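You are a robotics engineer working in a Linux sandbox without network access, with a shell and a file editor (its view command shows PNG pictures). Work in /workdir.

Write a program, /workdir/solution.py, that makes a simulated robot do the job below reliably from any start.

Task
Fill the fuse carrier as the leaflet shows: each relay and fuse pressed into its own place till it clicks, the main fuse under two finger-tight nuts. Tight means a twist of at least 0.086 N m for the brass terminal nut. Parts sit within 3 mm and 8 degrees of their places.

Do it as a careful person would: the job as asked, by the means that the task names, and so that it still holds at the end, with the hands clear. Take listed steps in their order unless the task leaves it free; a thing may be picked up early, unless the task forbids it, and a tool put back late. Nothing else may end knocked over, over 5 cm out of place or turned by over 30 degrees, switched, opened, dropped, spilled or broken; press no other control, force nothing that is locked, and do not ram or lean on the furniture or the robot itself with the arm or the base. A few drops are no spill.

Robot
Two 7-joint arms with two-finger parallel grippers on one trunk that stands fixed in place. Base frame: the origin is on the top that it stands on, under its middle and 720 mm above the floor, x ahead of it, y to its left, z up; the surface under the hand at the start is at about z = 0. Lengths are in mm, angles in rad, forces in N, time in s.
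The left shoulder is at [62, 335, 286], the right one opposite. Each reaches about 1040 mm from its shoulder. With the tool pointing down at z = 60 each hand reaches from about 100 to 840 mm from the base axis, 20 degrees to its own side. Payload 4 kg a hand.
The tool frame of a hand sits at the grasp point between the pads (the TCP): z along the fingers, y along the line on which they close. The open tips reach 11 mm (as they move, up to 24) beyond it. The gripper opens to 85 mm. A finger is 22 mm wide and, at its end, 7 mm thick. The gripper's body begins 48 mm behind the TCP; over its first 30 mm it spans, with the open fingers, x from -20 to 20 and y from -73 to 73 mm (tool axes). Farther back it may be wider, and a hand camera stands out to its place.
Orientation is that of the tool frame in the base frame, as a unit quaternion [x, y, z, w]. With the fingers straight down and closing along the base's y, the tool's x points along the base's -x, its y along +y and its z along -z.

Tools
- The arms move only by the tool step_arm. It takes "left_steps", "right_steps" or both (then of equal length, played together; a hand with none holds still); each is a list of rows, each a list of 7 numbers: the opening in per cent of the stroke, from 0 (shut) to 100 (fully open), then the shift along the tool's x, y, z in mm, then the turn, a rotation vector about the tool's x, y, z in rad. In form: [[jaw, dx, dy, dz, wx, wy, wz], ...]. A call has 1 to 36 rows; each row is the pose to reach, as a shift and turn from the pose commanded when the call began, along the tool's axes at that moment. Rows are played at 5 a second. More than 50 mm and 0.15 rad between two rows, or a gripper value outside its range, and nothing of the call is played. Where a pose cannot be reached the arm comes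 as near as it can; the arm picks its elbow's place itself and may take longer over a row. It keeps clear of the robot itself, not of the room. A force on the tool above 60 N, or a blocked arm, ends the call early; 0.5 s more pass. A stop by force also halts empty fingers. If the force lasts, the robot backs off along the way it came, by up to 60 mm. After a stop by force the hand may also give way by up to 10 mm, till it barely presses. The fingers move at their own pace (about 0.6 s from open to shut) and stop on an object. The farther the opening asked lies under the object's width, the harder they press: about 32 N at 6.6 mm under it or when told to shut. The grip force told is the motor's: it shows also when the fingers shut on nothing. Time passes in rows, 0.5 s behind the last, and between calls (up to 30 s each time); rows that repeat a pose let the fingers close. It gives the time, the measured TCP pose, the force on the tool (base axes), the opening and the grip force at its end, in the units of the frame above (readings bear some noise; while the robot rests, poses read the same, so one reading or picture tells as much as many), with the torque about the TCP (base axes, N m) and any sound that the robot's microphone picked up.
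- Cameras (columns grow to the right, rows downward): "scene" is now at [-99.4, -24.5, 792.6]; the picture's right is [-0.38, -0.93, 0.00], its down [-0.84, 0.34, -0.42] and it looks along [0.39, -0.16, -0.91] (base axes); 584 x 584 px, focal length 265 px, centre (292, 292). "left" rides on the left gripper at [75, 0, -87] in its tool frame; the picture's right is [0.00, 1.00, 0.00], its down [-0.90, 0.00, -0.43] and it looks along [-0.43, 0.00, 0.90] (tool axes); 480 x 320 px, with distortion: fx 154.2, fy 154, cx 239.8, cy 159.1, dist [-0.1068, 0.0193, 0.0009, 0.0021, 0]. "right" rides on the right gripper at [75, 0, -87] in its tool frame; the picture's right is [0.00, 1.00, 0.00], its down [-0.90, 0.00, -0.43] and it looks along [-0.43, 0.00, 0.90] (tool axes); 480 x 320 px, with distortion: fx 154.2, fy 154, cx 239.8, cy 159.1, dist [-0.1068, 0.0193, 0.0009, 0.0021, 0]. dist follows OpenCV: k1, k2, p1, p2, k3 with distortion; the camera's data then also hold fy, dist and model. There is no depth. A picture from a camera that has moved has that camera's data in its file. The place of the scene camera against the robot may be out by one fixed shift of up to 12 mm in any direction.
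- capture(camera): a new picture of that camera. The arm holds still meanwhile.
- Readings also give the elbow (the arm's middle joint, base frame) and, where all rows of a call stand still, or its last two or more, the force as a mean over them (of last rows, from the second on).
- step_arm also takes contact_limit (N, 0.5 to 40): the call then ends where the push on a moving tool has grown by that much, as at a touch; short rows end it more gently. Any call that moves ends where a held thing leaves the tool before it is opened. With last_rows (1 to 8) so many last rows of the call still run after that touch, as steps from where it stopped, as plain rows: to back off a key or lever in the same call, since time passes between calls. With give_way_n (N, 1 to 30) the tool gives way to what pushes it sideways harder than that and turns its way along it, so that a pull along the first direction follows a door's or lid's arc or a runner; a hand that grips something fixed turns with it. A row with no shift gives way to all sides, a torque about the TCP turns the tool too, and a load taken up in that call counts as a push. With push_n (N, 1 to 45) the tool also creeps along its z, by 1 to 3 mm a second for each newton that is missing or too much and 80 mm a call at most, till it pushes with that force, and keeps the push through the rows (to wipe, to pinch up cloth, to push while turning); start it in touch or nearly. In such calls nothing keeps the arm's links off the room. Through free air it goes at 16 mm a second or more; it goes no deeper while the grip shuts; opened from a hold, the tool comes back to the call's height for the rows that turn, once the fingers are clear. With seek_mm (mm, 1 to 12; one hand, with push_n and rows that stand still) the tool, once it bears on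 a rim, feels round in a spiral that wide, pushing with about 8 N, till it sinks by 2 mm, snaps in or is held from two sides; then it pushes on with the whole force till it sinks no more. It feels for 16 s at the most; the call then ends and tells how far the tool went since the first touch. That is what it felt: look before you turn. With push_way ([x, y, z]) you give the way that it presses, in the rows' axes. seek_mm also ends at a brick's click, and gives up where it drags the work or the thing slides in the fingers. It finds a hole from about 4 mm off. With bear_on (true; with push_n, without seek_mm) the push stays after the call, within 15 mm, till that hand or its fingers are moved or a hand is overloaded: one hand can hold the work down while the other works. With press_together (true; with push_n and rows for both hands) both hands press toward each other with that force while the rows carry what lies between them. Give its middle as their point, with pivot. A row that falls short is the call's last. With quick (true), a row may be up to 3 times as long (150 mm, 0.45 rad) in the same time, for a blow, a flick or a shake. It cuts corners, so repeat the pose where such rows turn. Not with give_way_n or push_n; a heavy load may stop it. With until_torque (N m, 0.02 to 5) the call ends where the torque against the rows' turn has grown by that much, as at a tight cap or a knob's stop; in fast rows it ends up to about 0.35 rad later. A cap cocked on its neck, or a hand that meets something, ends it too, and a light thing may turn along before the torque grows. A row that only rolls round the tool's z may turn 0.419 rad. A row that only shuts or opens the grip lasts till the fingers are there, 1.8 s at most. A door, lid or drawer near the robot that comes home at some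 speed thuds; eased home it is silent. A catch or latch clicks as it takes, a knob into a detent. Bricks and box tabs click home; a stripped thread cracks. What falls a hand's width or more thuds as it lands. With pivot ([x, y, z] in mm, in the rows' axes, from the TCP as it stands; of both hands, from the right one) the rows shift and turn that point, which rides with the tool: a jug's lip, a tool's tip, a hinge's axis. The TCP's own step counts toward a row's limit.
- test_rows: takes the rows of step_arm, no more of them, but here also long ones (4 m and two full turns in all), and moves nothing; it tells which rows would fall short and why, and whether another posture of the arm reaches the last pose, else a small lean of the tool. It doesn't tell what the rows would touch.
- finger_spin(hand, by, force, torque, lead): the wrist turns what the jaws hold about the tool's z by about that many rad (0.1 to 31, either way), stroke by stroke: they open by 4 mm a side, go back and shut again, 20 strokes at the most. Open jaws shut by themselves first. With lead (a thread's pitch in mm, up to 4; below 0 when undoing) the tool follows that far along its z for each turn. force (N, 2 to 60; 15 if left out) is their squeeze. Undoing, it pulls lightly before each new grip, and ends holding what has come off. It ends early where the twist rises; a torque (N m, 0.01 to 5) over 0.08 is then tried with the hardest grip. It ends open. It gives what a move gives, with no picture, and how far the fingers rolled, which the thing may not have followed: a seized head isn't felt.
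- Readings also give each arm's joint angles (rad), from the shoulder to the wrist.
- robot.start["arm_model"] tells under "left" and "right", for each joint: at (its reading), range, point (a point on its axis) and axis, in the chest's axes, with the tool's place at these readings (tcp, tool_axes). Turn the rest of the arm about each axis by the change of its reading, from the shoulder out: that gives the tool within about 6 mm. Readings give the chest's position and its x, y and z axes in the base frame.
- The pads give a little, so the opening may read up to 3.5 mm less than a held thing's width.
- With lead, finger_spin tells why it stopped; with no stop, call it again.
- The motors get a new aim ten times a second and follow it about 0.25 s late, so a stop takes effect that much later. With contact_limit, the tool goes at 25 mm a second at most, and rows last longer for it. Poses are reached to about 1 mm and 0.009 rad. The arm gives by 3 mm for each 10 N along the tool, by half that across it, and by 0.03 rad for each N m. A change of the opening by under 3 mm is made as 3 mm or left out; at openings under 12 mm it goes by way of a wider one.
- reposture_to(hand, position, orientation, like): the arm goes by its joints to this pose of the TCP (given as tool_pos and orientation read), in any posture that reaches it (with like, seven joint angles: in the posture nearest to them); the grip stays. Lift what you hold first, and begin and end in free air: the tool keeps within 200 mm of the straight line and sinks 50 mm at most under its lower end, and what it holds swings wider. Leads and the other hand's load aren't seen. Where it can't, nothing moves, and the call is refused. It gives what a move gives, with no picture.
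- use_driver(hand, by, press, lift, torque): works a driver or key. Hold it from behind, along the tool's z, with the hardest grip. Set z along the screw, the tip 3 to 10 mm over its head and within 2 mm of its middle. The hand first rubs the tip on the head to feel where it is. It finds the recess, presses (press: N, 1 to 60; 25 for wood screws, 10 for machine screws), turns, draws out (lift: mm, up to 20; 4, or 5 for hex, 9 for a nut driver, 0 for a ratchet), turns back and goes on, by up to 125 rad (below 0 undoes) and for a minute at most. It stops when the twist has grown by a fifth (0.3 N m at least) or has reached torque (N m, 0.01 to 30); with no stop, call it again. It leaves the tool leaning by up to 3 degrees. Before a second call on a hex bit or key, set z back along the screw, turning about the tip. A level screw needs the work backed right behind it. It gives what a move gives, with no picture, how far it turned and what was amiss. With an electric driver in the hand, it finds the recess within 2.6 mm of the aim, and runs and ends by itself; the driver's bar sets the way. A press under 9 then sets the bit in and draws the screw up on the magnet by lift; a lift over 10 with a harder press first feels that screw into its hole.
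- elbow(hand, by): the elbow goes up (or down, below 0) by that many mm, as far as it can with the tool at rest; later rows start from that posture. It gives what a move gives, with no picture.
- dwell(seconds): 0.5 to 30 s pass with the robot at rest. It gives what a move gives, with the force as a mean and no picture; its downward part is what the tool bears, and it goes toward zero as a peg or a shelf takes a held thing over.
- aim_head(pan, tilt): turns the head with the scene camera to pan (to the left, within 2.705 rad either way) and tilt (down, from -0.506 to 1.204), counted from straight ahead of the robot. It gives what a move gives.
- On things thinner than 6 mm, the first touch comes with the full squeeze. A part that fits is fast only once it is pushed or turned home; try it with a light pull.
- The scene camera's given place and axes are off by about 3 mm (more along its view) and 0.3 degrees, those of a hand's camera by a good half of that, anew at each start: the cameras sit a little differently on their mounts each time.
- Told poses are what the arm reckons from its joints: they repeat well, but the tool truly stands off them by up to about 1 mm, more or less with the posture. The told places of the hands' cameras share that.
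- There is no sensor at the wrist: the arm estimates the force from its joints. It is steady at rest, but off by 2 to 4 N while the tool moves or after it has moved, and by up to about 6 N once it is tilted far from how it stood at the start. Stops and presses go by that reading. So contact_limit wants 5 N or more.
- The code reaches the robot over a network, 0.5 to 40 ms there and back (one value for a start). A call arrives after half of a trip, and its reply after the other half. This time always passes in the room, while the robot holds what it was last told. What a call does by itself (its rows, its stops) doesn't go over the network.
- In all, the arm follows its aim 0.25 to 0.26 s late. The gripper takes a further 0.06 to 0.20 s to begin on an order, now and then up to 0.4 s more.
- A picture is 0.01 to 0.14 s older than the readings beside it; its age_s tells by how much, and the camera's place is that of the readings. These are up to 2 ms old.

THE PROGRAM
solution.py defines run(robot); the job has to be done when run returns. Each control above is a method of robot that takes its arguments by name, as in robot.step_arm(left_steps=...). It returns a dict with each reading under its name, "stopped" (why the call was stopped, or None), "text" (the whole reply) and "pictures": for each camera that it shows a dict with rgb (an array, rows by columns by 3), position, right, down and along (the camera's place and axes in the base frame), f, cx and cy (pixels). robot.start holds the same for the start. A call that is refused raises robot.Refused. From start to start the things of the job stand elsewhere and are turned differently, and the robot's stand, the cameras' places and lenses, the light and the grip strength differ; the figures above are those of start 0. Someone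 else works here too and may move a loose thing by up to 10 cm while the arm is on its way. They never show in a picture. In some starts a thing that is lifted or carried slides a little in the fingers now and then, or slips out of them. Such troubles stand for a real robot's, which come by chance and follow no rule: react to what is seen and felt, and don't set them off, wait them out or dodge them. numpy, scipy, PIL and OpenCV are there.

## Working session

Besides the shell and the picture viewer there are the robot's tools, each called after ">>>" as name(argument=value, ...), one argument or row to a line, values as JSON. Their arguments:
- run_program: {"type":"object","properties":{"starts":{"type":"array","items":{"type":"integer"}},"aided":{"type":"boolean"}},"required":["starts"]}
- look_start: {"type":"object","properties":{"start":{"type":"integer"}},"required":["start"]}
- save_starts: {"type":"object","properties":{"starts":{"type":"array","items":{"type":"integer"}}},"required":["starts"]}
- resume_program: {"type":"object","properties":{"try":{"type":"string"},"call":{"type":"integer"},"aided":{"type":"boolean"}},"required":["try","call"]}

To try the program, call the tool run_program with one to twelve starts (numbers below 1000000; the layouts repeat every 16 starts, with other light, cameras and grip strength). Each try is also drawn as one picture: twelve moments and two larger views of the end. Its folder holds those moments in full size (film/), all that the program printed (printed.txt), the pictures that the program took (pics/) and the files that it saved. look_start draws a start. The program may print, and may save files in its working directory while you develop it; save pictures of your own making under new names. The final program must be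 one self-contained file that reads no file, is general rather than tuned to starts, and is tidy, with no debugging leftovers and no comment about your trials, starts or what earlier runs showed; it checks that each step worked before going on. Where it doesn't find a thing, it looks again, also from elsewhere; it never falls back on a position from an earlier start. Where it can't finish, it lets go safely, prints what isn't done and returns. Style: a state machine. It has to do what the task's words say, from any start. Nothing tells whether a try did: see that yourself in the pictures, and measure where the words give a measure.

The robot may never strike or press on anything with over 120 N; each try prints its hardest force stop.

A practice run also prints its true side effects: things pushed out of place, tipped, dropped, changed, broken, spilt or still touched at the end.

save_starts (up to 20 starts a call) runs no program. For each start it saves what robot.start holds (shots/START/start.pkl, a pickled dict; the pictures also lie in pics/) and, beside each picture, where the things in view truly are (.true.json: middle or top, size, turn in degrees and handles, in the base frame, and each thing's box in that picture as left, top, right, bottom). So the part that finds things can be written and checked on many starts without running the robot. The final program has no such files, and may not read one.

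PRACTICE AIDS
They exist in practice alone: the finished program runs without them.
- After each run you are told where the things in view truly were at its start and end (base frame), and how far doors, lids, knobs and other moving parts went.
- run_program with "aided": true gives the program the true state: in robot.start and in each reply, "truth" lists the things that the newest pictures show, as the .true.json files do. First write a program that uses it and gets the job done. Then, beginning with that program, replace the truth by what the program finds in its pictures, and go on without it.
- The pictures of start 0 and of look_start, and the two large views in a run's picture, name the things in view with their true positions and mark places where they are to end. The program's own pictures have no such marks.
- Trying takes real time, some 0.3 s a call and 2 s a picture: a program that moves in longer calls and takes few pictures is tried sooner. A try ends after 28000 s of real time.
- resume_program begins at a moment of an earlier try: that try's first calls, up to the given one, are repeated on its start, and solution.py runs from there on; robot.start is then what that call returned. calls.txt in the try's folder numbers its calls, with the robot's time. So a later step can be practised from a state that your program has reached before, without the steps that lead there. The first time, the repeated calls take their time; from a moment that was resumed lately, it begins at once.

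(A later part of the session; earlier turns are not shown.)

```bash
cd /workdir; cat src/50_plan.py src/55_search.py
```

```text
# ---------------------------------------------------------------- choosing grasps and places

STAND_OFF = 70.0
HOVER = 85.0
OVER_RIM = 22.0
THREAD_LENGTH = 8.9         # from where a nut sits when it is set on, to home
STROKE = 1.0
STRAIGHT_DOWN = [(Z * STAND_OFF,)]
HAND_OVER_COST = 3.0
PARK_COST = 16.0


class Grasp:
    """A pose of the tool in a part's frame. A rough one only serves to get the part out into the open."""

    def __init__(self, tool, width, cost=0.0, rough=False, margin=1.0):
        self.tool, self.width, self.cost, self.rough = tool, width, cost, rough
        self.margin = margin        # the room that the hand wants with it
        self.lean = math.acos(np.clip(-tool[2, 2], -1, 1))
        self.may_seat = self.lean < 0.5 and not rough


@functools.lru_cache(maxsize=None)
def grasps_of(kind):
    """The grasps with the pads flat on two sides of a part's body, the firmest first."""
    middle, half = (kind.low + kind.high) / 2, (kind.high - kind.low) / 2
    grasps = []
    for along, across in itertools.permutations(range(3), 2):
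        if np.ptp(kind.corners[:, across]) > 2 * half[across] + 1:
            continue
        aside, width = 3 - along - across, 2 * half[across]
        face = np.stack(np.meshgrid(*[np.arange(0.5 - h, h) if i != across else [0] for i, h in enumerate(half)]), -1)
        face = middle + face.reshape(-1, 3)
        deepest = min(2 * half[along] - (3.5 if kind is NUT else 1.7), 21)
        depths = [deepest] + [depth for depth in (14, 10.5, 8, 6, 4.3) if depth < deepest - 1.2]
        for sign, flip, depth, lean, slide in itertools.product(
                (1, -1), (1, -1), depths, (0, 0.1, -0.1, 0.26, -0.26, 0.46, -0.46, 0.68, -0.68),
                (0, 4, -4, 8, -8, 12, -12, 15, -15)):
            approach, closing = sign * np.eye(3)[along], flip * np.eye(3)[across]
            rotation = np.array([np.cross(closing, approach), closing, approach]).T @ spins(lean, 1)
            tip = middle + approach * (depth - half[along] - PAD_HALF * abs(math.sin(lean))) + slide * np.eye(3)[aside]
            local = (face - tip) @ rotation
            area = np.count_nonzero((np.abs(local[:, 0]) < PAD_HALF) & (local[:, 2] < 0))
            if area >= 50:
                cost = 1.2 * math.log(460 / area) + 2.5 * abs(lean) + 0.03 * abs(slide)
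                grasps.append(Grasp(pose(tip - tip_reach(width) * rotation[:, 2], rotation), width, cost))
    return sorted(grasps, key=lambda grasp: grasp.cost)


def rough_grasps(thing):
    """Grasps from above at any turn, across whatever corners of the part lie between the pads."""
    corners = [solid.corners() for solid in thing.solids()]
    shares = np.linspace(0, 1, 8)[:, None, None, None]
    points = np.vstack([(c[:, None] + shares * (c - c[:, None])).reshape(-1, 3) for c in corners])
    grasps = []
    for yaw, lean, slide, lift in itertools.product(np.arange(24) * math.pi / 12, (0, 0.3, -0.3), (0, 6, -6, 12, -12),
                                                    (1.7, 4.5, 7.7)):
        frame = pose((*thing.middle[:2], points[:, 2].min() + lift), turn(Z * yaw) @ DOWN) @ pose(X * slide)
        frame = moved(frame @ pose(rotation=spins(lean, 1)), Z * PAD_HALF * abs(math.sin(lean)))
        local = apply(inverse(frame), points)
        local = local[(np.abs(local[:, 0]) < PAD_HALF) & (local[:, 2] < -1.5)]
        if len(local) < 20:
            continue
        low, high = local[:, 1].min(), local[:, 1].max()
        skew = abs(local[local[:, 1] < low + 1, 0].mean() - local[local[:, 1] > high - 1, 0].mean()) / (high - low + 1)
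        if 7 < high - low < 72 and skew < 0.5:
            tool = frame @ pose((0, (low + high) / 2, -tip_reach(high - low)))
            cost = 3 + 3 * skew + 2.5 * abs(lean) + 0.06 * abs(slide) + 0.2 * lift
            grasps.append(Grasp(inverse(thing.frame) @ tool, high - low, cost, rough=True))
    return sorted(grasps, key=lambda grasp: grasp.cost)


@functools.lru_cache(maxsize=50000)
def hands_fit(a, b):
    """Whether two hands leave each other room on one part, while either is open."""
    return all(hand_clearance(inverse(one.tool) @ two.tool, two.width + 10, hand_bulk(round(one.width)))
               > 1.2 + a.margin for one, two in ((a, b), (b, a)))


def overhead_posture(arm, room):
    """A posture with the hand over the carrier's sockets, in which it can roll all the way round."""
    bulk, options = Bulk(room.solids()), []
    for x, y, z in itertools.product((0, 50), (20, -40, 80), (110, 150)):
        station = arm.station([pose(apply(room.carrier, (x, y, z)), DOWN)], bulk)
        if station:
            postures = station.postures[:, 0] * [1, 1, 1, 1, 1, 1, 0]
            costs = arm.discomfort(postures) + travel_cost(postures[:, :6], arm.joints[:6])
            options.append((costs.min() + (x + abs(y - 20) + z) / 60, postures[costs.argmin()]))
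    if not options:
        raise Trouble(f"the {arm.hand} hand doesn't reach over the carrier")
    return min(options, key=lambda option: option[0])[1]


def swing_of(tool, stud, height):
    """The five poses of a stroke about a stud, from the pose in the middle of a stroke on a nut that is home."""
    return [moved(twisted(pose(stud), Z * angle) @ moved(tool, -stud), Z * height)
            for angle in np.linspace(STROKE / 2, -STROKE / 2, 5)]


class Move:
    """A planned use of one arm: its grasp, the part's frame, the station, how wide it opens there, and the cost."""

    def __init__(self, grasp, frame, station, opening, cost):
        self.grasp, self.frame, self.station, self.opening, self.cost = grasp, frame, station, opening, cost
        self.arm, self.tool = station.arm, frame @ grasp.tool


class Planner:
    """Plans how one step's part gets from where it is to its place."""

    def __init__(self, rig, step):
        self.rig, self.room, self.step, self.kind = rig, rig.room, step, LEAFLET[step][0]
        self.fixed = Bulk(self.room.bounds() + self.room.fixtures())
        self.round_place = Bulk(self.fixed.solids + self.room.fitted_solids()).near(self.room.place(step)[:3, 3], 260)
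        self.seatings = {}
        self.shunned = []

    def shun(self, arm, tool):
        """Notes an arm's pose that didn't work out."""
        self.shunned.append((arm, tool))
        self.seatings.clear()

    def dislike(self, arm, tool):
        return sum(1.5 for other, bad in self.shunned
                   if other is arm and apart(bad, tool)[0] < 25 and apart(bad, tool)[1] < 0.3)

    def entry(self, arm, grasp, frame, ways, bulk, plays):
        """The move that brings a grasp down to a frame, or None.

        It takes the first of some ways in that the arm can go, each a list of offsets, and the widest play that fits.
        """
        tool = frame @ grasp.tool
        for play in plays:
            room = hand_clearance(tool, grasp.width + play, bulk)
            if room > grasp.margin:
                break
        else:
            return None
        for way in ways:
            poses = [moved(tool, offset) for offset in way] + [tool]
            station = arm.station(poses, self.fixed)
            if station and all(hand_clearance(passed, grasp.width + play, bulk) > grasp.margin
                               for passed in (poses[0], moved(tool, Z * 12), moved(tool, Z * 30))):
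                break
        else:
            return None
        cost = 0.1 * (plays[0] - play) + 0.3 * max(1.7 - room, 0) + self.dislike(arm, tool)
        return Move(grasp, frame, station, grasp.width + play, cost)

    def ways_in(self, arm):
        """The ways down to the place: from straight above, or from a little aside."""
        inward = unit((arm.chain.shoulder - self.room.place(self.step)[:3, 3]) * (1, 1, 0))
        return [(Z * HOVER + shift, Z * OVER_RIM) for shift in (0, 35 * inward, 25 * X)]

    def seating(self, arm, grasp):
        """The best move that puts the part home with a grasp, or None. A nut only goes onto its stud."""
        if not grasp.may_seat:
            return None
        if (arm, grasp) not in self.seatings:
            place, moves = moved(self.room.place(self.step), Z * THREAD_LENGTH * (self.kind is NUT)), []
            for k in range(self.kind.symmetry):
                frame = rolled_by(place, 2 * math.pi * k / self.kind.symmetry)
                move = self.entry(arm, grasp, frame, self.ways_in(arm), self.round_place, (9, 6, 3.5))
                if move:
                    move.cost += 0.8 * k * (self.kind is not NUT) + 4 * grasp.lean + min(move.station.costs.min(), 4)
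                    moves.append(move)
            self.seatings[arm, grasp] = min(moves, key=lambda move: move.cost, default=None)
        return self.seatings[arm, grasp]

    def wrenching(self):
        """The best move that turns a nut, or None. The pads grip it with their edges, clear of the main fuse's body."""
        place, moves = self.room.place(self.step), []
        outward = X * np.sign(LEAFLET[self.step][2])
        for arm, yaw, lean in itertools.product(self.rig.arms, (0, math.pi), (0, 0.1, -0.1, 0.2, -0.2)):
            rotation = turn(Y * lean) @ turn(Z * yaw) @ DOWN
            grasp = Grasp(backed(pose(turn(Y * lean) @ outward * 6.5 - 0.5 * Z, rotation), tip_reach(NUT_WIDTH)), NUT_WIDTH)
            swing = swing_of(place @ grasp.tool, place[:3, 3], 0)
            for way in self.ways_in(arm):
                poses = [moved(swing[2], offset) for offset in way] + [swing[0], swing[2], swing[4]]
                station = arm.station(poses, self.fixed)
                if station and min(hand_clearance(tool, NUT_WIDTH + 8, self.round_place) for tool in poses) > 0:
                    cost = station.cost() + 8 * abs(lean) + self.dislike(arm, swing[2])
                    moves.append(Move(grasp, place, station, NUT_WIDTH + 8, cost))
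                    break
        return min(moves, key=lambda move: move.cost, default=None)

    def takers(self, arm):
        """The arm's ways to put the part home, the best first."""
        if arm not in self.seatings:
            grasps = [grasp for grasp in grasps_of(self.kind) if grasp.lean < 0.3]
            moves = filter(None, (self.seating(arm, grasp) for grasp in grasps[:500]))
            self.seatings[arm] = sorted(itertools.islice(moves, 80), key=lambda move: move.grasp.cost + move.cost)
        return self.seatings[arm]

    def take_overs(self, giver, grasp):
        """The other arm's seating moves whose grasps fit beside the giver's, the best first."""
        return (move for move in self.takers(giver.other) if not grasp.rough and hands_fit(grasp, move.grasp))

    def onward(self, arm, grasp):
        """The cost of the rest of the step once an arm holds the part."""
        seating = self.seating(arm, grasp)
        if seating:
            return seating.cost
        taker = next(self.take_overs(arm, grasp), None)
        return HAND_OVER_COST + taker.grasp.cost + taker.cost if taker else PARK_COST

    def least_onward(self, arm, grasp):
        if grasp.may_seat and self.takers(arm):
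            return self.takers(arm)[0].cost - 0.5
        takers = self.takers(arm.other)
        return min(HAND_OVER_COST + takers[0].grasp.cost + takers[0].cost, PARK_COST) if takers else PARK_COST

    def best_pick(self, grasps, frame, bulk):
        best, floors = None, {}
        for grasp, arm in itertools.product(grasps, self.rig.arms):
            if best and grasp.cost + floors.get(arm, 0) + self.least_onward(arm, grasp) > best.cost:
                continue
            move = self.entry(arm, grasp, frame, STRAIGHT_DOWN, bulk, (14, 9, 5))
            if move:
                move.cost += 0.5 * move.station.cost()
                floors[arm] = min(floors.get(arm, np.inf) + 0.01, move.cost)
                move.cost += grasp.cost
                if not best or move.cost + self.least_onward(arm, grasp) < best.cost:
                    move.cost += self.onward(arm, grasp)
                    best = move if not best or move.cost < best.cost else best
        return best

    def pick(self, thing):
        """The best move that takes up a loose part, its cost being that of the whole step; or None."""
        bulk = Bulk(self.room.solids(but=thing)).near(thing.middle, 260)
        square = [grasp for grasp in grasps_of(self.kind) if thing.frame[2, :3] @ grasp.tool[:3, 2] < -0.7]
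        return self.best_pick(square, thing.frame, bulk) or self.best_pick(rough_grasps(thing), thing.frame, bulk)

    def backdrop(self, tool, point):
        """How much bare top lies behind a point as a hand's camera sees it, from 0 to 1."""
        eye = apply(tool, CAMERA_MOUNT[:3, 3])
        if eye[2] < point[2] + 30:
            return 0.0
        behind = eye + (point - eye) * eye[2] / (eye[2] - point[2])
        room = Bulk(self.room.fixtures()).distance(behind[None])[0]
        return float(ramp(room, 20, 90) * self.room.on_bench(behind, 90))

    def meeting(self, giver, held, seating):
        """Stations for a hand-over, one for the giver and one for the taker; or None."""
        taker, random = giver.other, giver.random
        turns = Rotation.random(4000, random_state=random).as_matrix()
        give, take = turns @ held.tool[:3, 2], turns @ seating.grasp.tool[:3, 2]
        turns = turns[(give[:, 2] < 0.15) & (take[:, 2] < 0.15) & (giver.side * (take - give)[:, 1] > 0.5)]
        furniture, options = Bulk(self.room.fixtures()), []
        for rotation in turns[:220]:
            frame = pose(random.uniform((170, -280, 85), (450, 280, 230)), rotation)
            a, b = frame @ held.tool, frame @ seating.grasp.tool
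            giving = giver.station([a, backed(a, STAND_OFF)])
            taking = giving and taker.station([backed(b, STAND_OFF), b])
            if taking:
                taking.costs = taking.costs + seating.station.costs_from(taking.postures[:, 1]).min(axis=1)
                below = furniture.distance(frame[None, :3, 3] * (1, 1, 0))[0]
                sight = sum(self.backdrop(backed(tool, STAND_OFF), frame[:3, 3]) for tool in (a, b))
                cost = frame[2, 3] / 90 + 1.5 * ramp(below, 70, 10) - (1.5 if giver.load.colour in PLAIN else 0.6) * sight
                options.append((cost + giving.cost() + taking.cost(), giving, taking))
        bulk = Bulk(self.room.solids())
        for _, *stations in sorted(options, key=lambda option: option[0])[:60]:
            giving, taking = (station.only(np.min([station.arm.clearance(joints, bulk) for joints in
                                                   station.postures.transpose(1, 0, 2)], axis=0) > 16)
                              for station in stations)
            if giving and taking:
                giving = giving.only([giving.costs_from(giver.joints).argmin()])
                there = Bulk(giver.solids(giving.postures[0, 0]))
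                gone = Bulk(giver.solids(giving.postures[0, 1]))
                taking = taking.only(np.min([taker.clearance(taking.postures[:, k], bulk, LINKS)
                                             for k, bulk in ((0, there), (1, there), (1, gone))], axis=0) > 25)
                if taking and taker.clearance(taking.postures[:, 0], there).max() > 0:
                    return giving, taking
        return None

    def parking(self, arm, grasp):
        """The move that lays the held part on a free spot from which the step can go on, or None."""
        thing = arm.load
        if grasp.rough:
            upright = thing.frame[:3, :3]
        else:
            up = max(np.vstack([np.eye(3), -np.eye(3)]), key=lambda axis: -axis @ grasp.tool[:3, 2])
            upright = turn_onto(up, Z)
        bulk = Bulk(self.room.solids())
        spots = level_grid(pose(), np.arange(140, 500, 30.0), np.arange(-330, 331, 30.0)).reshape(-1, 3)
        room = Bulk(self.room.solids()[1:]).distance(spots + 12 * Z)
        rank = np.abs(spots[:, 1]) / 100 + np.abs(spots[:, 0] - 280) / 150 + np.maximum(75 - room, 0) / 10
        options = []
        for spot, yaw in itertools.product(spots[np.argsort(rank)[:8]], np.arange(8) * math.pi / 4):
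            frame = pose(spot, turn(Z * yaw) @ upright)
            tips = apply(frame @ grasp.tool, hand_skin(round(grasp.width))[0])
            frame = moved(frame, Z * max(0.3 - apply(frame, thing.kind.corners)[:, 2].min(), 1.5 - tips[:, 2].min()))
            move = self.entry(arm, grasp, frame, STRAIGHT_DOWN, bulk.near(spot, 260), (12,))
            if move:
                options.append((move.cost + 0.5 * move.station.cost() + 0.1 * len(options) ** 0.5, move))
        moves = [move for _, move in sorted(options, key=lambda option: option[0])]
        for move in moves[:6] if not grasp.rough else ():
            thing.frame = move.frame
            again = self.pick(thing)
            if again and again.cost < PARK_COST:
                return move
        return moves[0] if moves else None

    def lookout(self, target, distance, whim=0.0):
        """A station from which a hand's camera looks down on a target, or None; with whim not always the best."""
        bulk, options, random = Bulk(self.room.solids()), [], self.rig.arms[0].random
        for arm, yaw, (slant, heading) in itertools.product(
                self.rig.arms, np.arange(8) * math.pi / 4 + random.uniform(0, 0.8),
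                ((0.3, 0), (0.0, 0), (0.4, 1.4), (0.4, -1.4), (0.55, 0))):
            ray = turn(Z * (yaw + heading)) @ (math.sin(slant), 0, -math.cos(slant))
            rotation = turn(Z * yaw) @ DOWN
            rotation = turn(0.6 * turn_of(turn_onto(rotation @ (-0.3, 0, 0.954), ray))) @ rotation
            tool = pose(target - distance * ray - rotation @ CAMERA_MOUNT[:3, 3], rotation)
            station = min(tool[0, 3], apply(tool, -Z * arm.chain.hand)[0]) > 50 and arm.station([tool])
            if station:
                cost = station.cost() + 6 * self.room.hidden(target, tool) + slant + self.dislike(arm, tool)
                options.append((cost + random.uniform(0, whim), station))
        for _, station in sorted(options, key=lambda option: option[0]):
            station = station.only(station.arm.clearance(station.postures[:, 0], bulk) > 10)
            if station:
                return station
        return self.lookout(target, distance + 45, whim) if distance < 330 else None


# ---------------------------------------------------------------- searching the bench

class Search:
    """How likely each place on the bench still is to hold a part that hasn't been seen."""

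    def __init__(self, room):
        self.room = room
        self.places = level_grid(pose(Z * 5), np.arange(0, room.bench[1, 0], 20), np.arange(*room.bench[:, 1], 20))
        x, y, _ = np.moveaxis(apply(inverse(room.leaflet), self.places), -1, 0)
        self.open = ((x < -10) | (np.abs(y) > 240)) & (Bulk(POST + room.columns).distance(self.places) > 10)
        x, y, _ = np.moveaxis(self.places - room.carrier[:3, 3], -1, 0)
        self.usual = (soft_box(x, 290, 30) * soft_box(y, 470, 30) + 0.02) * self.open
        self.doubt = self.usual.copy()

    def around(self, point, spread):
        return np.exp(-0.5 * ((self.places - point)[..., :2] ** 2).sum(axis=-1) / spread ** 2)

    def note(self, view):
        """Takes in what a view shows."""
        take_stock(view, self.room)
        raised = Bulk(self.room.furniture()).distance(self.places) < 4
        seen = sees_well(view, self.places) & (raised | view.shows(self.places, view.bare))
        self.doubt *= np.where(seen, 0.05 + 0.35 * ramp(view.scale(self.places), 1.6, 2.9), 1)

    def miss(self, point, weight=1.0):
        """Notes that a part has gone from a place."""
        near = self.open * (self.around(point, 60) + 0.2 * self.around(point, 160))
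        self.doubt += weight * (near + 0.01 * self.usual)

    def target(self):
        """The place to look at next, and from how far."""
        weight = cv2.GaussianBlur(self.doubt, (0, 0), 3.5) * self.open
        place = self.places[np.unravel_index(weight.argmax(), weight.shape)]
        self.doubt *= 1 - 0.6 * self.around(place, 70)
        return place + 20 * Z, 190 + 90 * float(ramp(weight.max(), 0.1, 0.4))
```

```bash
cd /workdir; cat src/15_shapes.py src/25_room.py
```

```text
# ---------------------------------------------------------------- shapes

class Solid:
    """A box, or with a radius a cylinder about its frame's z."""

    def __init__(self, frame, half, radius=0.0, material=None):
        self.frame, self.half, self.radius, self.material = frame, np.array(half, float), radius, material

    def placed(self, frame):
        return Solid(frame @ self.frame, self.half, self.radius, self.material)

    def corners(self, margin=0.0):
        if self.radius:
            angles = np.arange(12) * math.pi / 6
            ring = (self.radius + margin) * np.c_[np.cos(angles), np.sin(angles)]
        else:
            ring = (self.half[:2] + margin) * [(-1, -1), (1, -1), (1, 1), (-1, 1)]
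        height = self.half[2] + margin
        return apply(self.frame, np.c_[np.vstack([ring, ring]), np.repeat([-height, height], len(ring))])


def block(x, y, half_x, half_y, low, high, material=None):
    return Solid(pose((x, y, (low + high) / 2)), (half_x, half_y, (high - low) / 2), 0, material)


def disc(x, y, radius, low, high, material=None):
    return Solid(pose((x, y, (low + high) / 2)), (0, 0, (high - low) / 2), radius, material)


def rod(start, end, radius):
    span = np.subtract(end, start)
    return Solid(pose(start + span / 2, turn_onto(Z, span)), (0, 0, np.linalg.norm(span) / 2), radius)


def placed(solids, frame):
    return [solid.placed(frame) for solid in solids]


class Bulk:
    """Many solids, for distance queries."""

    def __init__(self, solids):
        self.solids = solids
        frames = np.array([solid.frame for solid in solids]).reshape(-1, 4, 4)
        self.axes = frames[:, :3, :3].transpose(1, 2, 0).astype(np.float32)
        self.origins = np.einsum("bi,bij->jb", frames[:, :3, 3], frames[:, :3, :3]).astype(np.float32)
        self.halves = np.array([solid.half for solid in solids], np.float32).reshape(-1, 3).T
        self.radii = np.array([solid.radius for solid in solids], np.float32)

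    def distances(self, points, which=slice(None)):
        """A table of the distances from points to solids."""
        points, axes = np.reshape(points, (-1, 3)).astype(np.float32), self.axes[:, :, which]
        local = (points @ axes.reshape(3, -1)).reshape(len(points), 3, axes.shape[2])
        out = np.maximum(np.abs(local - self.origins[:, which]) - self.halves[:, which], 0) ** 2
        return np.sqrt(np.maximum(np.sqrt(out[:, 0] + out[:, 1]) - self.radii[which], 0) ** 2 + out[:, 2])

    def distance(self, points):
        """Each point's distance from the nearest solid; zero inside one."""
        return self.distances(points).min(axis=1, initial=1e4).reshape(np.shape(points)[:-1])

    def near(self, point, reach):
        return Bulk([solid for solid, far in zip(self.solids, self.distances(point)[0]) if far < reach])


class Kind:
    """A sort of part. Its frame sits in the middle of its outer box, turned as in the carrier."""

    def __init__(self, name, solids, marks, rests, seat, entry, symmetry):
        self.name, self.solids = name, solids
        self.marks = marks          # flat patches on it: holes and print
        self.rests = rests          # the directions that may point up when it lies; the likeliest comes first
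        self.seat = seat            # height of its middle over the carrier's top when it is home
        self.entry = entry          # how far it sinks from the rim of its place
        self.symmetry = symmetry    # how many turns about z fit the place
        self.corners = np.vstack([solid.corners() for solid in solids])
        core = np.vstack([solid.corners() for solid in solids if solid.material != "metal"])
        self.low, self.high = core.min(axis=0), core.max(axis=0)


MAIN = Kind("main fuse",
            [block(0, 0, 12.7, 9.5, -6.5, 6.5, "body")]
            + [block(x, 0, 10.8, 8, -3.3, -1.8, "metal") for x in (-23.5, 23.5)],
            [disc(x, 0, 4.6, -3.3, -1.8, "hole") for x in (-25.4, 25.4)], (Z, Y), 8.6, 16.2, 2)
NUT = Kind("nut", [disc(0, 0, 7.1, -3.5, 5.5, "body"), disc(0, 0, 8.5, -5.5, -3.5, "body")],
           [disc(0, 0, 3.8, z - 0.01, z + 0.01, "hole") for z in (-5.5, 5.5)], (Z, X), 12.6, 5.5, 4)
RELAY = Kind("relay",
             [block(0, 0, 14, 14, -7.5, 18.5, "body"), block(8, 0, 0.4, 3.15, -18.5, -7.5, "metal")]
             + [block(x, y, 3.15, 0.4, -18.5, -7.5, "metal") for x, y in ((0, 8.4), (0, -8.4), (-8.4, 0))],
             [block(-8.8, 0, 2.5, 11.3, 18.49, 18.51, "print")], (-Y, X, Z, -Z), 7.5, 11.0, 1)
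CARTRIDGE = Kind("cartridge fuse", [block(0, 0, 6, 7, -13.5, 11.3, "body"), block(0, 0, 6, 7, 11.3, 13.5, "cap")],
                 [], (X, Y, Z, -Z), -1.0, 14.5, 2)
BLADE = Kind("blade fuse",
             [block(0, 0, 14.6, 4.5, -4.5, 17.1, "body")]
             + [block(x, 0, 4, 0.4, -17.1, -4.5, "metal") for x in (-8, 8)], [], (-Y, X, Z, -Z), 4.5, 12.6, 2)

# The leaflet's steps in their order: kind, colour and place (x ahead, y to the left) on the carrier.
LEAFLET = (
    [(MAIN, "red", 0, -107.5), (NUT, "brass", -25.4, -107.5), (NUT, "brass", 25.4, -107.5)]
    + [(RELAY, colour, 40, 76 - 45 * i) for i, colour in enumerate(("black", "grey", "black", "blue"))]
    + [(CARTRIDGE, colour, 45 - 45 * i, 119) for i, colour in enumerate(("pink", "green", "yellow"))]
    + [(BLADE, colour, -35, 81 - 23 * i)
       for i, colour in enumerate(("green", "yellow", "red", "orange", "yellow", "blue", "green"))])

# The carrier's frame lies in the middle of its top. Openings are x, y and their half sizes.
CARRIER_HEIGHT = 42.0
OPENINGS = np.array(
    [(x, y, 7, 8) for kind, _, x, y in LEAFLET if kind is CARTRIDGE]
    + [(x + dx, y + dy, hx, hy) for kind, _, x, y in LEAFLET if kind is RELAY
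       for dx, dy, hx, hy in ((0, 8.4, 4.4, 1.7), (0, -8.4, 4.4, 1.7), (8, 0, 1.7, 4.4), (-8.4, 0, 4.4, 1.7))]
    + [(x + dx, y, 5.3, 1.7) for kind, _, x, y in LEAFLET if kind is BLADE for dx in (-8, 8)])
HOUSING = block(0, 0, 68.5, 135, -36, 0)
STUDS = [disc(x, y, radius, 0, high) for kind, _, x, y in LEAFLET if kind is NUT
         for radius, high in ((9, 5), (4, 21.5))]
CABLE = np.array([(64, 50, -12), (88, 44, -14), (108, 22, -20), (118, 0, -24), (120, -42, -24)], float)
CARRIER = ([HOUSING, block(0, 0, 71.5, 157, -42, -36)]
           + [disc(x, y, 6, -36, -31) for x in (-58, 58) for y in (-147, 147)]
           + [rod(a - 3 * unit(b - a), b + 3 * unit(b - a), 9) for a, b in zip(CABLE, CABLE[1:])])

# The rack's frame lies in the middle of its top, the leaflet's in the middle of its foot.
RACK = block(0, 0, 56.5, 83, -18, 0)
RACK_HEIGHT = 18.0
SHEET_SLOPE = pose(rotation=turn(-0.94 * Y))
SHEET = block(160, 0, 172, 224, -6, 6).placed(SHEET_SLOPE)
LEAFLET_STAND = [SHEET, block(120, 0, 75, 224, 0, 60), block(160, 0, 35, 224, 60, 170)]

# The robot's own post and mast, in the base frame.
POST = [disc(0, 0, 49, 0, 40), block(-16, 0, 95, 24, 40, 106), rod((-30, 0, 100), (-140, 0, 740), 40),
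        block(-150, 0, 70, 100, 740, 850)]

CAMERA_MOUNT = pose((75, 0, -87.2), Rotation.from_matrix(
    np.array([Y, (-0.9026, 0, -0.4305), (-0.4305, 0, 0.9026)]).T).as_matrix())
FULL_GAP = 85.0
PAD_HALF = 11.0


def tip_reach(gap):
    """How far the finger tips stand beyond the TCP at an opening."""
    return math.sqrt(57.5 ** 2 - (gap / 2 - 5.7) ** 2) - 33


@functools.lru_cache(maxsize=None)
def hand_solids(gap):
    """The gripper and its camera in the tool frame; the fingers come first."""
    tip, half = tip_reach(gap), gap / 2
    finger = [(11, half, half + 7.5, tip - 5, tip), (11, half, half + 12.5, tip - 31, tip - 5),
              (14, half, half + 22, tip - 38, tip - 31), (20, half, half + 35, tip - 48, tip - 38),
              (20, min(half, 10), min(half + 50, 66 + 0.11 * gap), -48, tip - 48)]
    return ([block(0, side * (inner + outer) / 2, x, (outer - inner) / 2, low, high)
             for x, inner, outer, low, high in finger for side in (-1, 1)]
            + [block(0, 0, 20, 66 + 0.1 * gap, -85, -48), block(0, 0, 22, 45, -100, -85), block(0, 0, 41, 45, -145, -100),
               block(-41, 0, 14, 19, -119, -81), block(55, 0, 15, 8, -125, -100), block(86, 0, 18, 14, -114, -80)])


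@functools.lru_cache(maxsize=None)
def hand_bulk(gap):
    return Bulk(hand_solids(gap))


@functools.lru_cache(maxsize=None)
def hand_skin(gap):
    """Points on the hand's skin, closest on the fingers, with the extra room that each of them wants.

    They are sorted into cells, for which the middles and reaches are given as well.
    """
    points = []
    for solid in hand_solids(gap):
        step = 3.7 if solid.frame[2, 3] > tip_reach(gap) - 31 else 11
        axes = [np.linspace(-half, half, math.ceil(2 * half / step) + 1) for half in solid.half]
        grid = np.stack(np.meshgrid(*axes), axis=-1).reshape(-1, 3)
        points.append(apply(solid.frame, grid[(np.abs(grid) == solid.half).any(axis=1)]))
    points = np.vstack(points)
    extra = np.clip(0.15 * (tip_reach(gap) - points[:, 2] - 35), 0, 12)
    size = np.where(extra > 0, 50, 13)[:, None]
    middles, cell = np.unique((np.floor(points / size) + 0.5) * size, axis=0, return_inverse=True)
    cell = cell.ravel()
    reaches = ndimage.maximum(np.linalg.norm(points - middles[cell], axis=1) + extra, cell, range(len(middles)))
    return points, extra, cell, middles, reaches


def hand_clearance(tool, gap, bulk, enough=3.5):
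    """How much room the hand has in a pose, up to what is enough."""
    points, extra, cell, middles, reaches = hand_skin(round(gap))
    close = bulk.distances(apply(tool, middles)) < reaches[:, None] + enough
    rows = close.any(axis=1)[cell]
    if not rows.any():
        return enough
    return min(enough, (bulk.distances(apply(tool, points[rows]), close.any(axis=0)).min(axis=1) - extra[rows]).min())


# ---------------------------------------------------------------- what stands and lies about

class Thing:
    """A part that has been seen."""

    def __init__(self, kind, colour, frame, merit=0.0):
        self.kind, self.colour, self.frame = kind, colour, frame
        self.merit = merit          # how well the pictures bear it out, from 0 to 1
        self.weight = 0.0           # the same in pixels
        self.others = ()            # the other sorts that it might be
        self.blur = 0.0             # millimetres to a pixel in the best picture of it
        self.examined = 0           # how often it was seen from close by and from two sides
        self.failures = 0           # tries to take it that came to nothing

    @property
    def middle(self):
        return self.frame[:3, 3]

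    @property
    def sort(self):
        return self.kind, self.colour

    @property
    def name(self):
        return f"{self.colour} {self.kind.name}"

    def solids(self):
        return placed(self.kind.solids, self.frame)


class Room:
    """The bench and all that is known to be on it."""

    def __init__(self, shoulders):
        self.columns = [disc(x, y, radius, low, z + high) for x, y, z in shoulders
                        for radius, low, high in ((50, 0, 0), (62, z - 55, 60))]
        self.bench = None           # lowest and highest x and y
        self.carrier = self.leaflet = self.rack = None
        self.loose = []
        self.fitted = {}

    def furniture(self):
        known = ((CARRIER + STUDS, self.carrier), (LEAFLET_STAND, self.leaflet), ([RACK], self.rack))
        return [solid for shape, frame in known if frame is not None for solid in placed(shape, frame)]

    def fixtures(self):
        return POST + self.columns + self.furniture()

    def bounds(self):
        """The top, and walls round the bench's far edge and its sides."""
        if self.leaflet is None:
            return [block(0, 0, 3000, 3000, -500, 0), block(1000, 0, 500, 3000, 0, 280)]
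        (_, right), (far, left) = self.bench
        return [block(0, 0, 3000, 3000, -500, 0), block(far + 500, 0, 500, 3000, 0, 2000),
                block(0, right - 500, 3000, 500, 0, 2000), block(0, left + 500, 3000, 500, 0, 2000)]

    def fitted_solids(self):
        return [solid for thing in self.fitted.values() for solid in thing.solids()]

    def solids(self, but=None):
        loose = [solid for thing in self.loose if thing is not but for solid in thing.solids()]
        return self.bounds() + self.fixtures() + self.fitted_solids() + loose

    def wanted(self):
        """The sorts of the parts that aren't home yet."""
        return list(dict.fromkeys(line[:2] for step, line in enumerate(LEAFLET) if step not in self.fitted))

    def place(self, step):
        """The frame of a step's part when it is home."""
        kind, _, x, y = LEAFLET[step]
        return self.carrier @ pose((x, y, kind.seat))

    def hidden(self, target, tool):
        """How far the fixtures stand between a hand's camera and a part at a point, from 0 to 1."""
        eye = apply(tool, CAMERA_MOUNT[:3, 3])
        line = np.linspace(target + 30 * unit(eye - target), eye, 30)
        return float(ramp(Bulk(self.fixtures()).distance(line).min(), 14, 4))

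    def on_bench(self, points, margin):
        flat = np.asarray(points)[..., :2]
        return ((flat > self.bench[0] + margin) & (flat < self.bench[1] - margin)).all(axis=-1)

    def tops(self):
        """The raised level faces that a part may lie on: their frames and half sizes."""
        faces = ((self.carrier, HOUSING.half[:2]), (self.rack, RACK.half[:2]))
        return [(frame, half) for frame, half in faces if frame is not None]
```

```bash
cd /workdir; cat src/40_parts.py
```

```text
# ---------------------------------------------------------------- finding the parts

# Colours as shares of red, green and blue, after the picture is balanced on the bench's top.
TOP_TONE = np.array([0.787, 1.0, 0.796], np.float32)
SHARES = {"red": (0.68, 0.17, 0.15), "orange": (0.595, 0.305, 0.1), "brass": (0.485, 0.375, 0.14),
          "yellow": (0.495, 0.41, 0.095), "green": (0.195, 0.555, 0.25), "blue": (0.14, 0.28, 0.58),
          "pink": (0.425, 0.262, 0.313)}
PLAIN = ("black", "grey")


def hue_and_strength(shares):
    """Polar coordinates of colours about a point between grey and the top's green."""
    shares = np.asarray(shares, np.float32)
    red, green, blue = np.moveaxis(shares - np.float32((0.322, 0.354, 0.324)), -1, 0)
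    a, b = (2 * red - green - blue) / math.sqrt(6), (green - blue) / math.sqrt(2)
    return np.arctan2(b, a), np.hypot(a, b)


class Tints:
    """What each pixel of a view says for and against the parts' materials."""

    def __init__(self, view, top_colour):
        tone = view.rgb * (TOP_TONE / top_colour)
        soft = cv2.GaussianBlur(tone, (0, 0), 0.6) + 0.03
        shares = soft / soft.sum(axis=2, keepdims=True)
        self.hue, self.strength = hue_and_strength(shares)
        green, light = shares[..., 1] - 1 / 3, tone.mean(axis=2)
        weight = ((np.abs(green - 0.05) < 0.028) & (self.strength < 0.09) & (light > 0.4) & (view.bare > 0))

        def nearby(values, usual):
            sums = [cv2.GaussianBlur(cv2.resize(image, None, fx=0.25, fy=0.25, interpolation=cv2.INTER_AREA), (0, 0), 4)
                    for image in (values * weight, weight.astype(np.float32))]
            return cv2.resize((sums[0] + 0.01 * usual) / (sums[1] + 0.01), light.shape[::-1])

        self.light = light / nearby(light, TOP_TONE.mean())
        self.whiteness = tone.min(axis=2)
        self.vivid = ramp(self.strength, 0.06, 0.12)
        green = green / nearby(green, 0.052)
        self.glaring_green = ramp(green * np.minimum(self.light, 1.6), 1.5, 2.0) * ramp(green, 1.0, 1.3)
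        self.top = (ramp(green, 0.25, 0.75) * ramp(self.light, 0.25, 0.45) * ramp(self.light, 1.7, 1.3)
                    * ramp(self.strength, 0.17, 0.1) * (1 - self.glaring_green))
        self.free, self.bare = view.free.astype(np.float32), (view.bare | view.rack_top).astype(np.float32)
        wooden = self.hue[(view.rack > 0) & (np.abs(self.hue - 0.46) < 0.15) & (self.strength > 0.1)]
        wooden = ramp(np.abs(self.hue - (np.median(wooden) if len(wooden) > 200 else 0.46)), 0.12, 0.06)
        self.wood = view.rack * np.where(view.rack_top, wooden * ramp(self.strength, 0.36, 0.3),
                                         np.maximum(wooden, ramp(self.strength, 0.22, 0.16)))
        root = cv2.GaussianBlur(np.sqrt(tone + 0.02), (0, 0), 0.5)
        self.slopes = [cv2.Sobel(root, -1, *way, ksize=1) / 2 for way in ((1, 0), (0, 1))]
        self.cache = {}

    def own(self, colour):
        """How surely each pixel has a colour."""
        if colour in PLAIN:
            return (1 - self.top) * (1 - self.vivid) * self.bare
        off = np.abs(wrap(self.hue - hue_and_strength(SHARES[colour])[0]))
        own = ramp(off, 0.36, 0.2) * self.vivid
        if colour == "green":
            own = np.maximum(own * ramp(self.strength, 0.1, 0.17), ramp(off, 0.6, 0.4) * self.glaring_green)
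        if colour in ("orange", "brass", "yellow"):
            own *= 1 - self.wood
        if colour == "blue":
            own *= np.maximum(self.bare, ramp(self.strength, 0.17, 0.22))
        return own * self.free

    def evidence(self, colour):
        """Two channels from -1 to 1: for a body of a colour, and for metal or white."""
        if colour not in self.cache:
            own, pale = self.own(colour), (1 - self.top) * (1 - self.vivid)
            other = 0.3 * self.free * (self.vivid if colour in PLAIN else 1)
            against = self.top * self.free
            if colour == "brass":
                own = np.maximum(own, 0.8 * pale * ramp(self.light, 1.2, 1.6) * self.bare)
            body = own - (1 - own) * np.maximum(against, other)
            metal = 0.7 * (pale * self.bare - np.maximum(against, self.vivid * self.free) * (1 - pale))
            self.cache[colour] = np.dstack([body, metal]).astype(np.float32)
        return self.cache[colour]


PAINTS = {"body": (255, 0), "print": (255, 0), "metal": (0, 255), "cap": (0, 255), "hole": (0, 0)}


@functools.lru_cache(maxsize=None)
def paint_list(kind):
    solids = kind.solids + kind.marks
    corners = [solid.corners() for solid in solids]
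    return solids, np.vstack(corners), np.cumsum([0] + [len(c) for c in corners])


def paint(view, kind, frame):
    """How a part would show: its cover of the pixels by body and by metal, and where that patch begins."""
    solids, corners, ends = paint_list(kind)
    pixels = view.project(apply(frame, corners))
    low = np.floor(pixels.min(axis=0)).astype(int) - 1
    width, height = np.minimum(np.ceil(pixels.max(axis=0)).astype(int) + 2 - low, 200)
    fine = np.round(((pixels - low + 0.5) * 4 - 0.5) * 4).astype(np.int32)
    canvas = np.zeros((4 * height, 4 * width, 2), np.uint8)
    eye = (view.eye - frame[:3, 3]) @ frame[:3, :3]

    def layer(i):
        """The body lies at 0; what sticks out of a face is before or behind it as that face is seen or not."""
        centre = solids[i].frame[:3, 3]
        if i == 0:
            return 0
        axis = np.abs((centre - solids[0].frame[:3, 3]) / (solids[0].half + solids[0].radius)).argmax()
        outward = np.sign(centre[axis] - solids[0].frame[axis, 3])
        before = outward * (eye[axis] - solids[0].frame[axis, 3]) > solids[0].half[axis] + solids[0].radius * (axis < 2)
        return i if before else i - len(solids)

    for i in sorted(range(len(solids)), key=layer):
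        cv2.fillConvexPoly(canvas, cv2.convexHull(fine[ends[i]:ends[i + 1]]), PAINTS[solids[i].material], shift=2)
    return cv2.resize(canvas, (width, height), interpolation=cv2.INTER_AREA).astype(np.float32) / 255, low


def patch(image, low, shape):
    """A piece of an image, with zeros beyond its border."""
    out = np.zeros(tuple(shape[:2]) + image.shape[2:], np.float32)
    x0, y0 = np.maximum(low, 0)
    x1, y1 = np.minimum(low + shape[1::-1], image.shape[1::-1])
    if x1 > x0 and y1 > y0:
        out[y0 - low[1]:y1 - low[1], x0 - low[0]:x1 - low[0]] = image[y0:y1, x0:x1]
    return out


def support(views, kind, colour, frame):
    """The evidence for a part in a frame, and the most that the views could give, both in pixels."""
    total = most = 0.0
    for view in views:
        cover, low = paint(view, kind, frame)
        total += float((cover * patch(view.tints.evidence(colour), low, cover.shape)).sum())
        most += float((cover[..., 0] * patch(view.tints.free, low, cover.shape)).sum()
                      + 0.4 * (cover[..., 1] * patch(view.tints.bare, low, cover.shape)).sum())
    return total, most


@functools.lru_cache(maxsize=None)
def edge_list(kind):
    """Points on a part's edges, with the edges' directions and the normals of the faces that meet there."""
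    rows = []
    for solid in kind.solids + kind.marks:
        centre, half = solid.frame[:3, 3], solid.half
        if solid.radius:
            for out, side in itertools.product(spins(np.arange(18) * math.pi / 9, 2)[:, 0], (Z, -Z)):
                inward = -1 if solid.material == "hole" else 1
                rows.append((centre + solid.radius * out + half * side, np.cross(Z, out), inward * out, side))
            continue
        for axis, one, two in itertools.product(range(3), (1, -1), (1, -1)):
            along, a, b = np.roll(np.eye(3), -axis, axis=0) * [[1], [one], [two]]
            count = int(half[axis] / (1.3 if half.min() > 2 else 2.2))
            rows += [(centre + half * (a + b + along * (2 * k + 1 - count) / count), along, a, b) for k in range(count)]
    return np.array(rows).transpose(1, 0, 2)


def edge_gauge(views, kind, frame):
    """A function that tells, for frames near a given one, how sharply the views show a part's edges (0 to 1)."""
    points, ways, ones, twos = edge_list(kind)
    body, probes = Bulk(kind.solids), []
    for view in views:
        sight = apply(inverse(frame), view.eye) - points
        sight /= np.linalg.norm(sight, axis=1, keepdims=True)
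        seen = np.maximum((sight * ones).sum(axis=1), (sight * twos).sum(axis=1)) > 0.03
        seen &= (body.distance(points + np.array([1, 3, 6, 10, 15, 22])[:, None, None] * sight) > 0).all(axis=0)
        seen &= view.shows(apply(frame, points))
        run = view.project(apply(frame, points + ways)) - view.project(apply(frame, points))
        if seen.any():
            probes.append((view, points[seen], (run / (np.linalg.norm(run, axis=1, keepdims=True) + 0.05))[seen]))

    def sharpness(trial):
        values = []
        for view, local, run in probes:
            across, down = (view.sample(slope, apply(trial, local)[None], cv2.INTER_CUBIC)[0] for slope in view.tints.slopes)
            step = np.linalg.norm(across * run[:, 1:] - down * run[:, :1], axis=1)
            values.append(step / (step + 0.12))
        return float(np.concatenate(values).mean()) if values else 0.0

    return sharpness


@functools.lru_cache(maxsize=None)
def relay_print():
    """The stripe and the "12 V" on a relay's top at a pixel to the millimetre; rows go with x, columns with y."""
    canvas = np.zeros((280, 260), np.uint8)
    for stroke in ([(213, 190), (196, 200), (196, 140)], [(98, 200), (72, 140), (46, 200)],
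                   [(170, 188), (160, 199), (143, 199), (136, 182), (169, 142), (132, 142)]):
        cv2.polylines(canvas, [np.array(stroke)], False, 255, 13)
    cv2.rectangle(canvas, (17, 27), (243, 76), 255, -1)
    return cv2.GaussianBlur(cv2.resize(canvas, (26, 28), interpolation=cv2.INTER_AREA).astype(np.float32), (0, 0), 0.8)


def print_match(views, kind, frame):
    """The views' votes for the print on a relay's top, each 0.2 at the most; a bare face votes against it."""
    top, votes = frame @ pose(Z * RELAY.high[2]), 0.0
    points = level_grid(top, np.arange(-16.5, 17), np.arange(-15.5, 16))
    for view in views if kind is RELAY else ():
        seen = view.shows(points)
        sight = ramp(unit(view.eye - top[:3, 3]) @ top[:3, 2] / view.scale(top[:3, 3]), 0.2, 0.55)
        if sight > 0 and seen[3:-3, 3:-3].mean() > 0.65:
            white = view.sample(view.tints.whiteness, points)
            white = np.log(cv2.GaussianBlur(np.where(seen, white, np.median(white[seen])), (0, 0), 0.6) + 0.05)
            stripe, text = (cv2.matchTemplate(white[a:b + 6, 1:-1], relay_print()[a:b, 1:-1], cv2.TM_CCOEFF_NORMED).max()
                            for a, b in ((1, 10), (12, 23)))
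            votes += 0.2 * sight * np.clip((min(stripe - 0.1, text) - 0.4) / 0.3, -0.6, 1)
    return votes


def gauge(views, thing, frame):
    """A function that rates frames near a given one by a part's edges and colours."""
    sharpness, size = edge_gauge(views, thing.kind, frame), max(support(views, *thing.sort, thing.frame)[1], 1)
    return lambda trial: sharpness(trial) + 0.25 * support(views, *thing.sort, trial)[0] / size


def turns_of(thing):
    """The frames in which a part's body takes up about the same room as now; the present one comes first."""
    core, size = pose((thing.kind.low + thing.kind.high) / 2), thing.kind.high - thing.kind.low
    rotations = sorted(Rotation.create_group("O").as_matrix().round(), key=np.trace, reverse=True)
    return [thing.frame @ core @ pose(rotation=rotation) @ inverse(core) for rotation in rotations
            if np.abs(np.abs(rotation) @ size - size).max() < 2.5]


def best_turn(views, thing, frames):
    """Of frames that fit a part's body alike, the one that pins, cap and print bear out; in doubt the first."""
    def rate(frame):
        habit = 0.02 * (frame[:3, 2] @ frames[0][:3, 2] > 0.9) + 0.02 * (frame is frames[0])
        return gauge(views, thing, frame)(frame) + print_match(views, thing.kind, frame) + habit

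    return max(frames, key=rate)


def resting_frames(kind, ground):
    """The turns in which a part may lie on a level top, each with its height and the index of that way to lie."""
    for index, up in enumerate(kind.rests):
        rotation = turn_onto(up, Z)
        height = -(kind.corners @ up).min()
        if ground == RACK_HEIGHT and kind is BLADE and up[2] > 0:
            height = kind.seat
        half_turn = abs(up[2]) > 0.5 or kind is MAIN
        yaws = [0] if kind is NUT and half_turn else np.arange(12 if half_turn else 24) * math.pi / 12
        for yaw in yaws:
            yield index, pose(Z * (ground + height), turn(Z * yaw) @ rotation)


def ground_under(view, pixel, room):
    """Where the ray of a pixel meets the top that it shows."""
    for frame, half in room.tops():
        point = view.hit(pixel, frame[2, 3] + 6)
        if (np.abs(apply(inverse(frame), point)[:2]) < half - 3).all():
            return frame[2, 3]
    return 0.0


def guesses(view, pixel, ground, sort):
    """The best frame of a sort of part near a pixel for each way that it may lie, with its evidence."""
    kind, colour = sort
    evidence, best = view.tints.evidence(colour), {}
    for index, frame in resting_frames(kind, ground):
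        core = apply(frame, (kind.low + kind.high) / 2)
        centre = view.hit(pixel, core[2])
        frame = moved(frame, centre - core)
        cover, low = paint(view, kind, frame)
        play = math.ceil(7 / view.scale(centre))
        field = patch(evidence, low - play, np.add(cover.shape[:2], 2 * play))
        match = cv2.matchTemplate(field, cover, cv2.TM_CCORR)
        if match.max() > best.get(index, (0,))[0]:
            shift = np.array(np.unravel_index(match.argmax(), match.shape)[::-1]) - play
            best[index] = (match.max(), moved(frame, view.hit(pixel + shift, core[2]) - centre))
    return [(value * (0.9 if index else 1), index, frame) for index, (value, frame) in best.items()]


def settled(views, sort, frame):
    """Refines the frame of a part that lies flat, by its colours."""
    def frame_at(v):
        return twisted(moved(frame, (v[0], v[1], 0)), Z * v[2])

    return frame_at(climb(lambda v: support(views, *sort, frame_at(v))[0], np.zeros(3), (1.5, 1.5, 0.1), 2)[0])


def sharpen(views, thing, props):
    """Refines a lying part's frame by its edges and rates it. Near one of the props it may lean or lie higher."""
    kind, frame = thing.kind, thing.frame
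    if kind is RELAY:
        frame = best_turn(views, thing, [other for other in turns_of(thing) if (other[2, 2] > 0.7) == (frame[2, 2] > 0.7)])
    ground, rating = apply(frame, kind.corners)[:, 2].min(), gauge(views, thing, frame)
    ray = thing.middle - np.mean([view.eye for view in views], axis=0)

    def frame_at(v):
        x, y, yaw, lift, *lean = np.pad(v, (0, 6 - len(v)))
        trial = twisted(twisted(moved(frame, (x, y, 0)), Z * yaw), (*lean, 0))
        return moved(trial, ray / ray[2] * (ground + abs(lift) - apply(trial, kind.corners)[:, 2].min()))

    def score(v):
        stray = 0.005 * abs(v[3]) + 0.04 * math.hypot(*v[4:]) if len(v) > 3 else 0
        return rating(frame_at(v)) - stray

    best = climb(score, np.zeros(3), (0.8, 0.8, 0.06), 3)[0]
    if props.distance(apply(frame, kind.corners)).min() < 4:
        leans = itertools.product((0, 0.25, -0.25, 0.5, -0.5), repeat=2)
        starts = [(*best, 0, *lean) for lean in leans] + [(*best, lift, 0, 0) for lift in (6, 12, 18)]
        best = max((climb(score, start, (0.8, 0.8, 0.06, 1.5, 0.1, 0.1), 3) for start in
                    sorted(starts, key=score)[-2:]), key=lambda result: result[1])[0]
    thing.frame = frame_at(best)
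    return score(best) + print_match(views, kind, thing.frame)


def colours_of(view, blob):
    """The colours that a blob of pixels may have, each with a weight."""
    tints = view.tints
    strength = tints.strength[blob]
    if np.median(tints.vivid[blob]) < 0.5:
        light = np.median(tints.light[blob])
        return {"black": ramp(light, 1.1, 0.7) ** 0.5, "grey": ramp(light, 0.55, 0.95) ** 0.5}
    sound = strength >= np.percentile(strength, 60)
    hue = np.angle((strength * np.exp(1j * tints.hue[blob]))[sound].sum())
    return {colour: 1 - (wrap(hue - hue_and_strength(shares)[0]) / 0.55) ** 2 for colour, shares in SHARES.items()}


def identify(views, blob, room):
    """The parts and ways to lie that a blob of the first view may show, the best first."""
    view = views[0]
    depth = cv2.distanceTransform(blob.astype(np.uint8), cv2.DIST_L2, 3)
    pixel = np.array(ndimage.center_of_mass(np.maximum(depth - 0.6 * depth.max(), 0))[::-1])
    weights, ground = colours_of(view, blob), ground_under(view, pixel, room)
    sorts = [sort for sort in room.wanted() if weights.get(sort[1], 0) > 0.5]
    ranked = sorted(((value * weights[sort[1]], index, sort, frame) for sort in sorts
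                     for value, index, frame in guesses(view, pixel, ground, sort)), key=lambda guess: -guess[0])
    things = []
    for rough, index, sort, frame in ranked[:3 + len(views)]:
        if rough > 0.65 * ranked[0][0]:
            frame = settled(views, sort, frame)
            total, most = support(views, *sort, frame)
            things.append(Thing(*sort, frame, total / max(most, 1)))
            things[-1].weight = total * weights[sort[1]] * (0.9 if index else 1)
    things.sort(key=lambda thing: -thing.weight)
    for thing in things:
        thing.others, thing.blur = sorts, view.scale(thing.middle)
    return things if things and things[0].merit > 0.4 else []


def blobs_in(view, room):
    """Masks of the patches that may be loose parts, the most vivid colours first, each with its place."""
    tints = view.tints
    clear = 1 - view.cover(room.fitted_solids() + placed(STUDS, room.carrier) + placed([SHEET], room.leaflet), 2.5)
    for colours, least in ((("green",), 70), (("blue",), 70), (("red", "pink"), 70), (("yellow", "brass"), 60),
                           (("orange",), 70), (("black",), 380)):
        mask = (np.max([tints.own(colour) for colour in colours], axis=0) > 0.5) & (clear > 0)
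        mask = cv2.morphologyEx(mask.astype(np.uint8), cv2.MORPH_CLOSE, np.ones((3, 3), np.uint8))
        count, labels, stats, centres = cv2.connectedComponentsWithStats(mask)
        for i in np.nonzero(stats[1:, 4] > 8)[0] + 1:
            place = view.hit(centres[i], 6)
            if room.on_bench(place, 0) and least < stats[i, 4] * view.scale(place) ** 2 < 9000:
                yield labels == i, place


def sees_well(view, places, mask=None):
    """Which places on the bench a view shows from above, near enough and with their surroundings."""
    around = np.asarray(places)[..., None, :] + [(14, 0, 0), (-14, 0, 0), (0, 14, 0), (0, -14, 0)]
    return (view.slant(places) < 0.9) & (view.scale(places) < 2.9) & view.shows(around, mask).all(axis=-1)


def take_stock(view, room):
    """Brings the list of loose parts up to date with a view."""
    taken = np.zeros_like(view.free)
    for thing in list(room.loose):
        total, most = support([view], *thing.sort, thing.frame)
        if sees_well(view, thing.middle, view.bare) and (total < 0.2 * most or view.scale(thing.middle) < 0.7 * thing.blur):
            room.loose.remove(thing)
        else:
            taken |= view.cover(thing.solids(), 4)
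    for blob, place in blobs_in(view, room):
        for _ in range(2):
            rest = blob & (taken == 0)
            if rest.sum() < 0.35 * blob.sum() or not sees_well(view, place):
                break
            found = identify([view], rest, room)
            if not found:
                break
            room.loose.append(found[0])
            taken |= view.cover(found[0].solids(), 4)


def examine(views, thing, room):
    """What two near views show at the place of a loose part, or None."""
    for view, second in (views, views[::-1]):
        others = view.cover([solid for other in room.loose if other is not thing for solid in other.solids()], 0)
        near = view.cover([disc(*thing.middle[:2], 22, thing.middle[2] - 8, thing.middle[2] + 14)], 0) > others
        blobs = [blob & (others == 0) for blob, _ in blobs_in(view, room) if (blob & near).sum() > 0.25 * blob.sum()]
        for blob in sorted(blobs, key=lambda blob: -(view.tints.own(thing.colour) * blob * near).sum())[:2]:
            found = identify([view, second], blob, room)
            if found:
                props, most = Bulk(room.solids(but=thing)[1:]), found[0].weight
                return max((one for one in found if one.weight > 0.7 * most),
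                           key=lambda one: sharpen(views, one, props) + 0.6 * one.weight / most)
    return None


def held_frame(views, thing, tool, gap):
    """Where a held part sits. It is taken to be where it was, unless the views clearly show otherwise.

    It may lie another way round, or have slid and swung between the pads. One view can't tell a slide along its ray.
    """
    size = thing.kind.high - thing.kind.low
    turns = [frame for frame in turns_of(thing) if abs(np.abs(tool[:3, 1] @ frame[:3, :3]) @ size - gap) < 1]
    frame = best_turn(views, thing, turns) if turns and thing.kind not in (MAIN, NUT) else thing.frame
    rating, pivot = gauge(views, thing, frame), apply(tool, Z * (tip_reach(gap) - 5))
    ways = tool[:3, ::2].T if len(views) > 1 else np.array([unit(np.cross(tool[:3, 1], thing.middle - views[0].eye))])

    def frame_at(v):
        swing = turn(tool[:3, 1] * v[0] / 25)
        return pose(pivot + swing @ (frame[:3, 3] - pivot) + np.array(v[1:]) @ ways, swing @ frame[:3, :3])

    def score(v):
        return rating(frame_at(v)) - 0.003 * np.linalg.norm(v)

    steps = np.ones(len(ways) + 1)
    starts = sorted(itertools.product((0, -5, 5, -10, 10), *[(0, -2.5, 2.5, -5, 5)] * len(ways)), key=score)[-3:]
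    best, top = max((climb(score, start, steps, 3) for start in starts), key=lambda result: result[1])
    unmoved = max(map(score, itertools.product((0, -1.2, 1.2), repeat=len(steps))))
    return frame_at(best) if top > unmoved + 0.03 else frame
```

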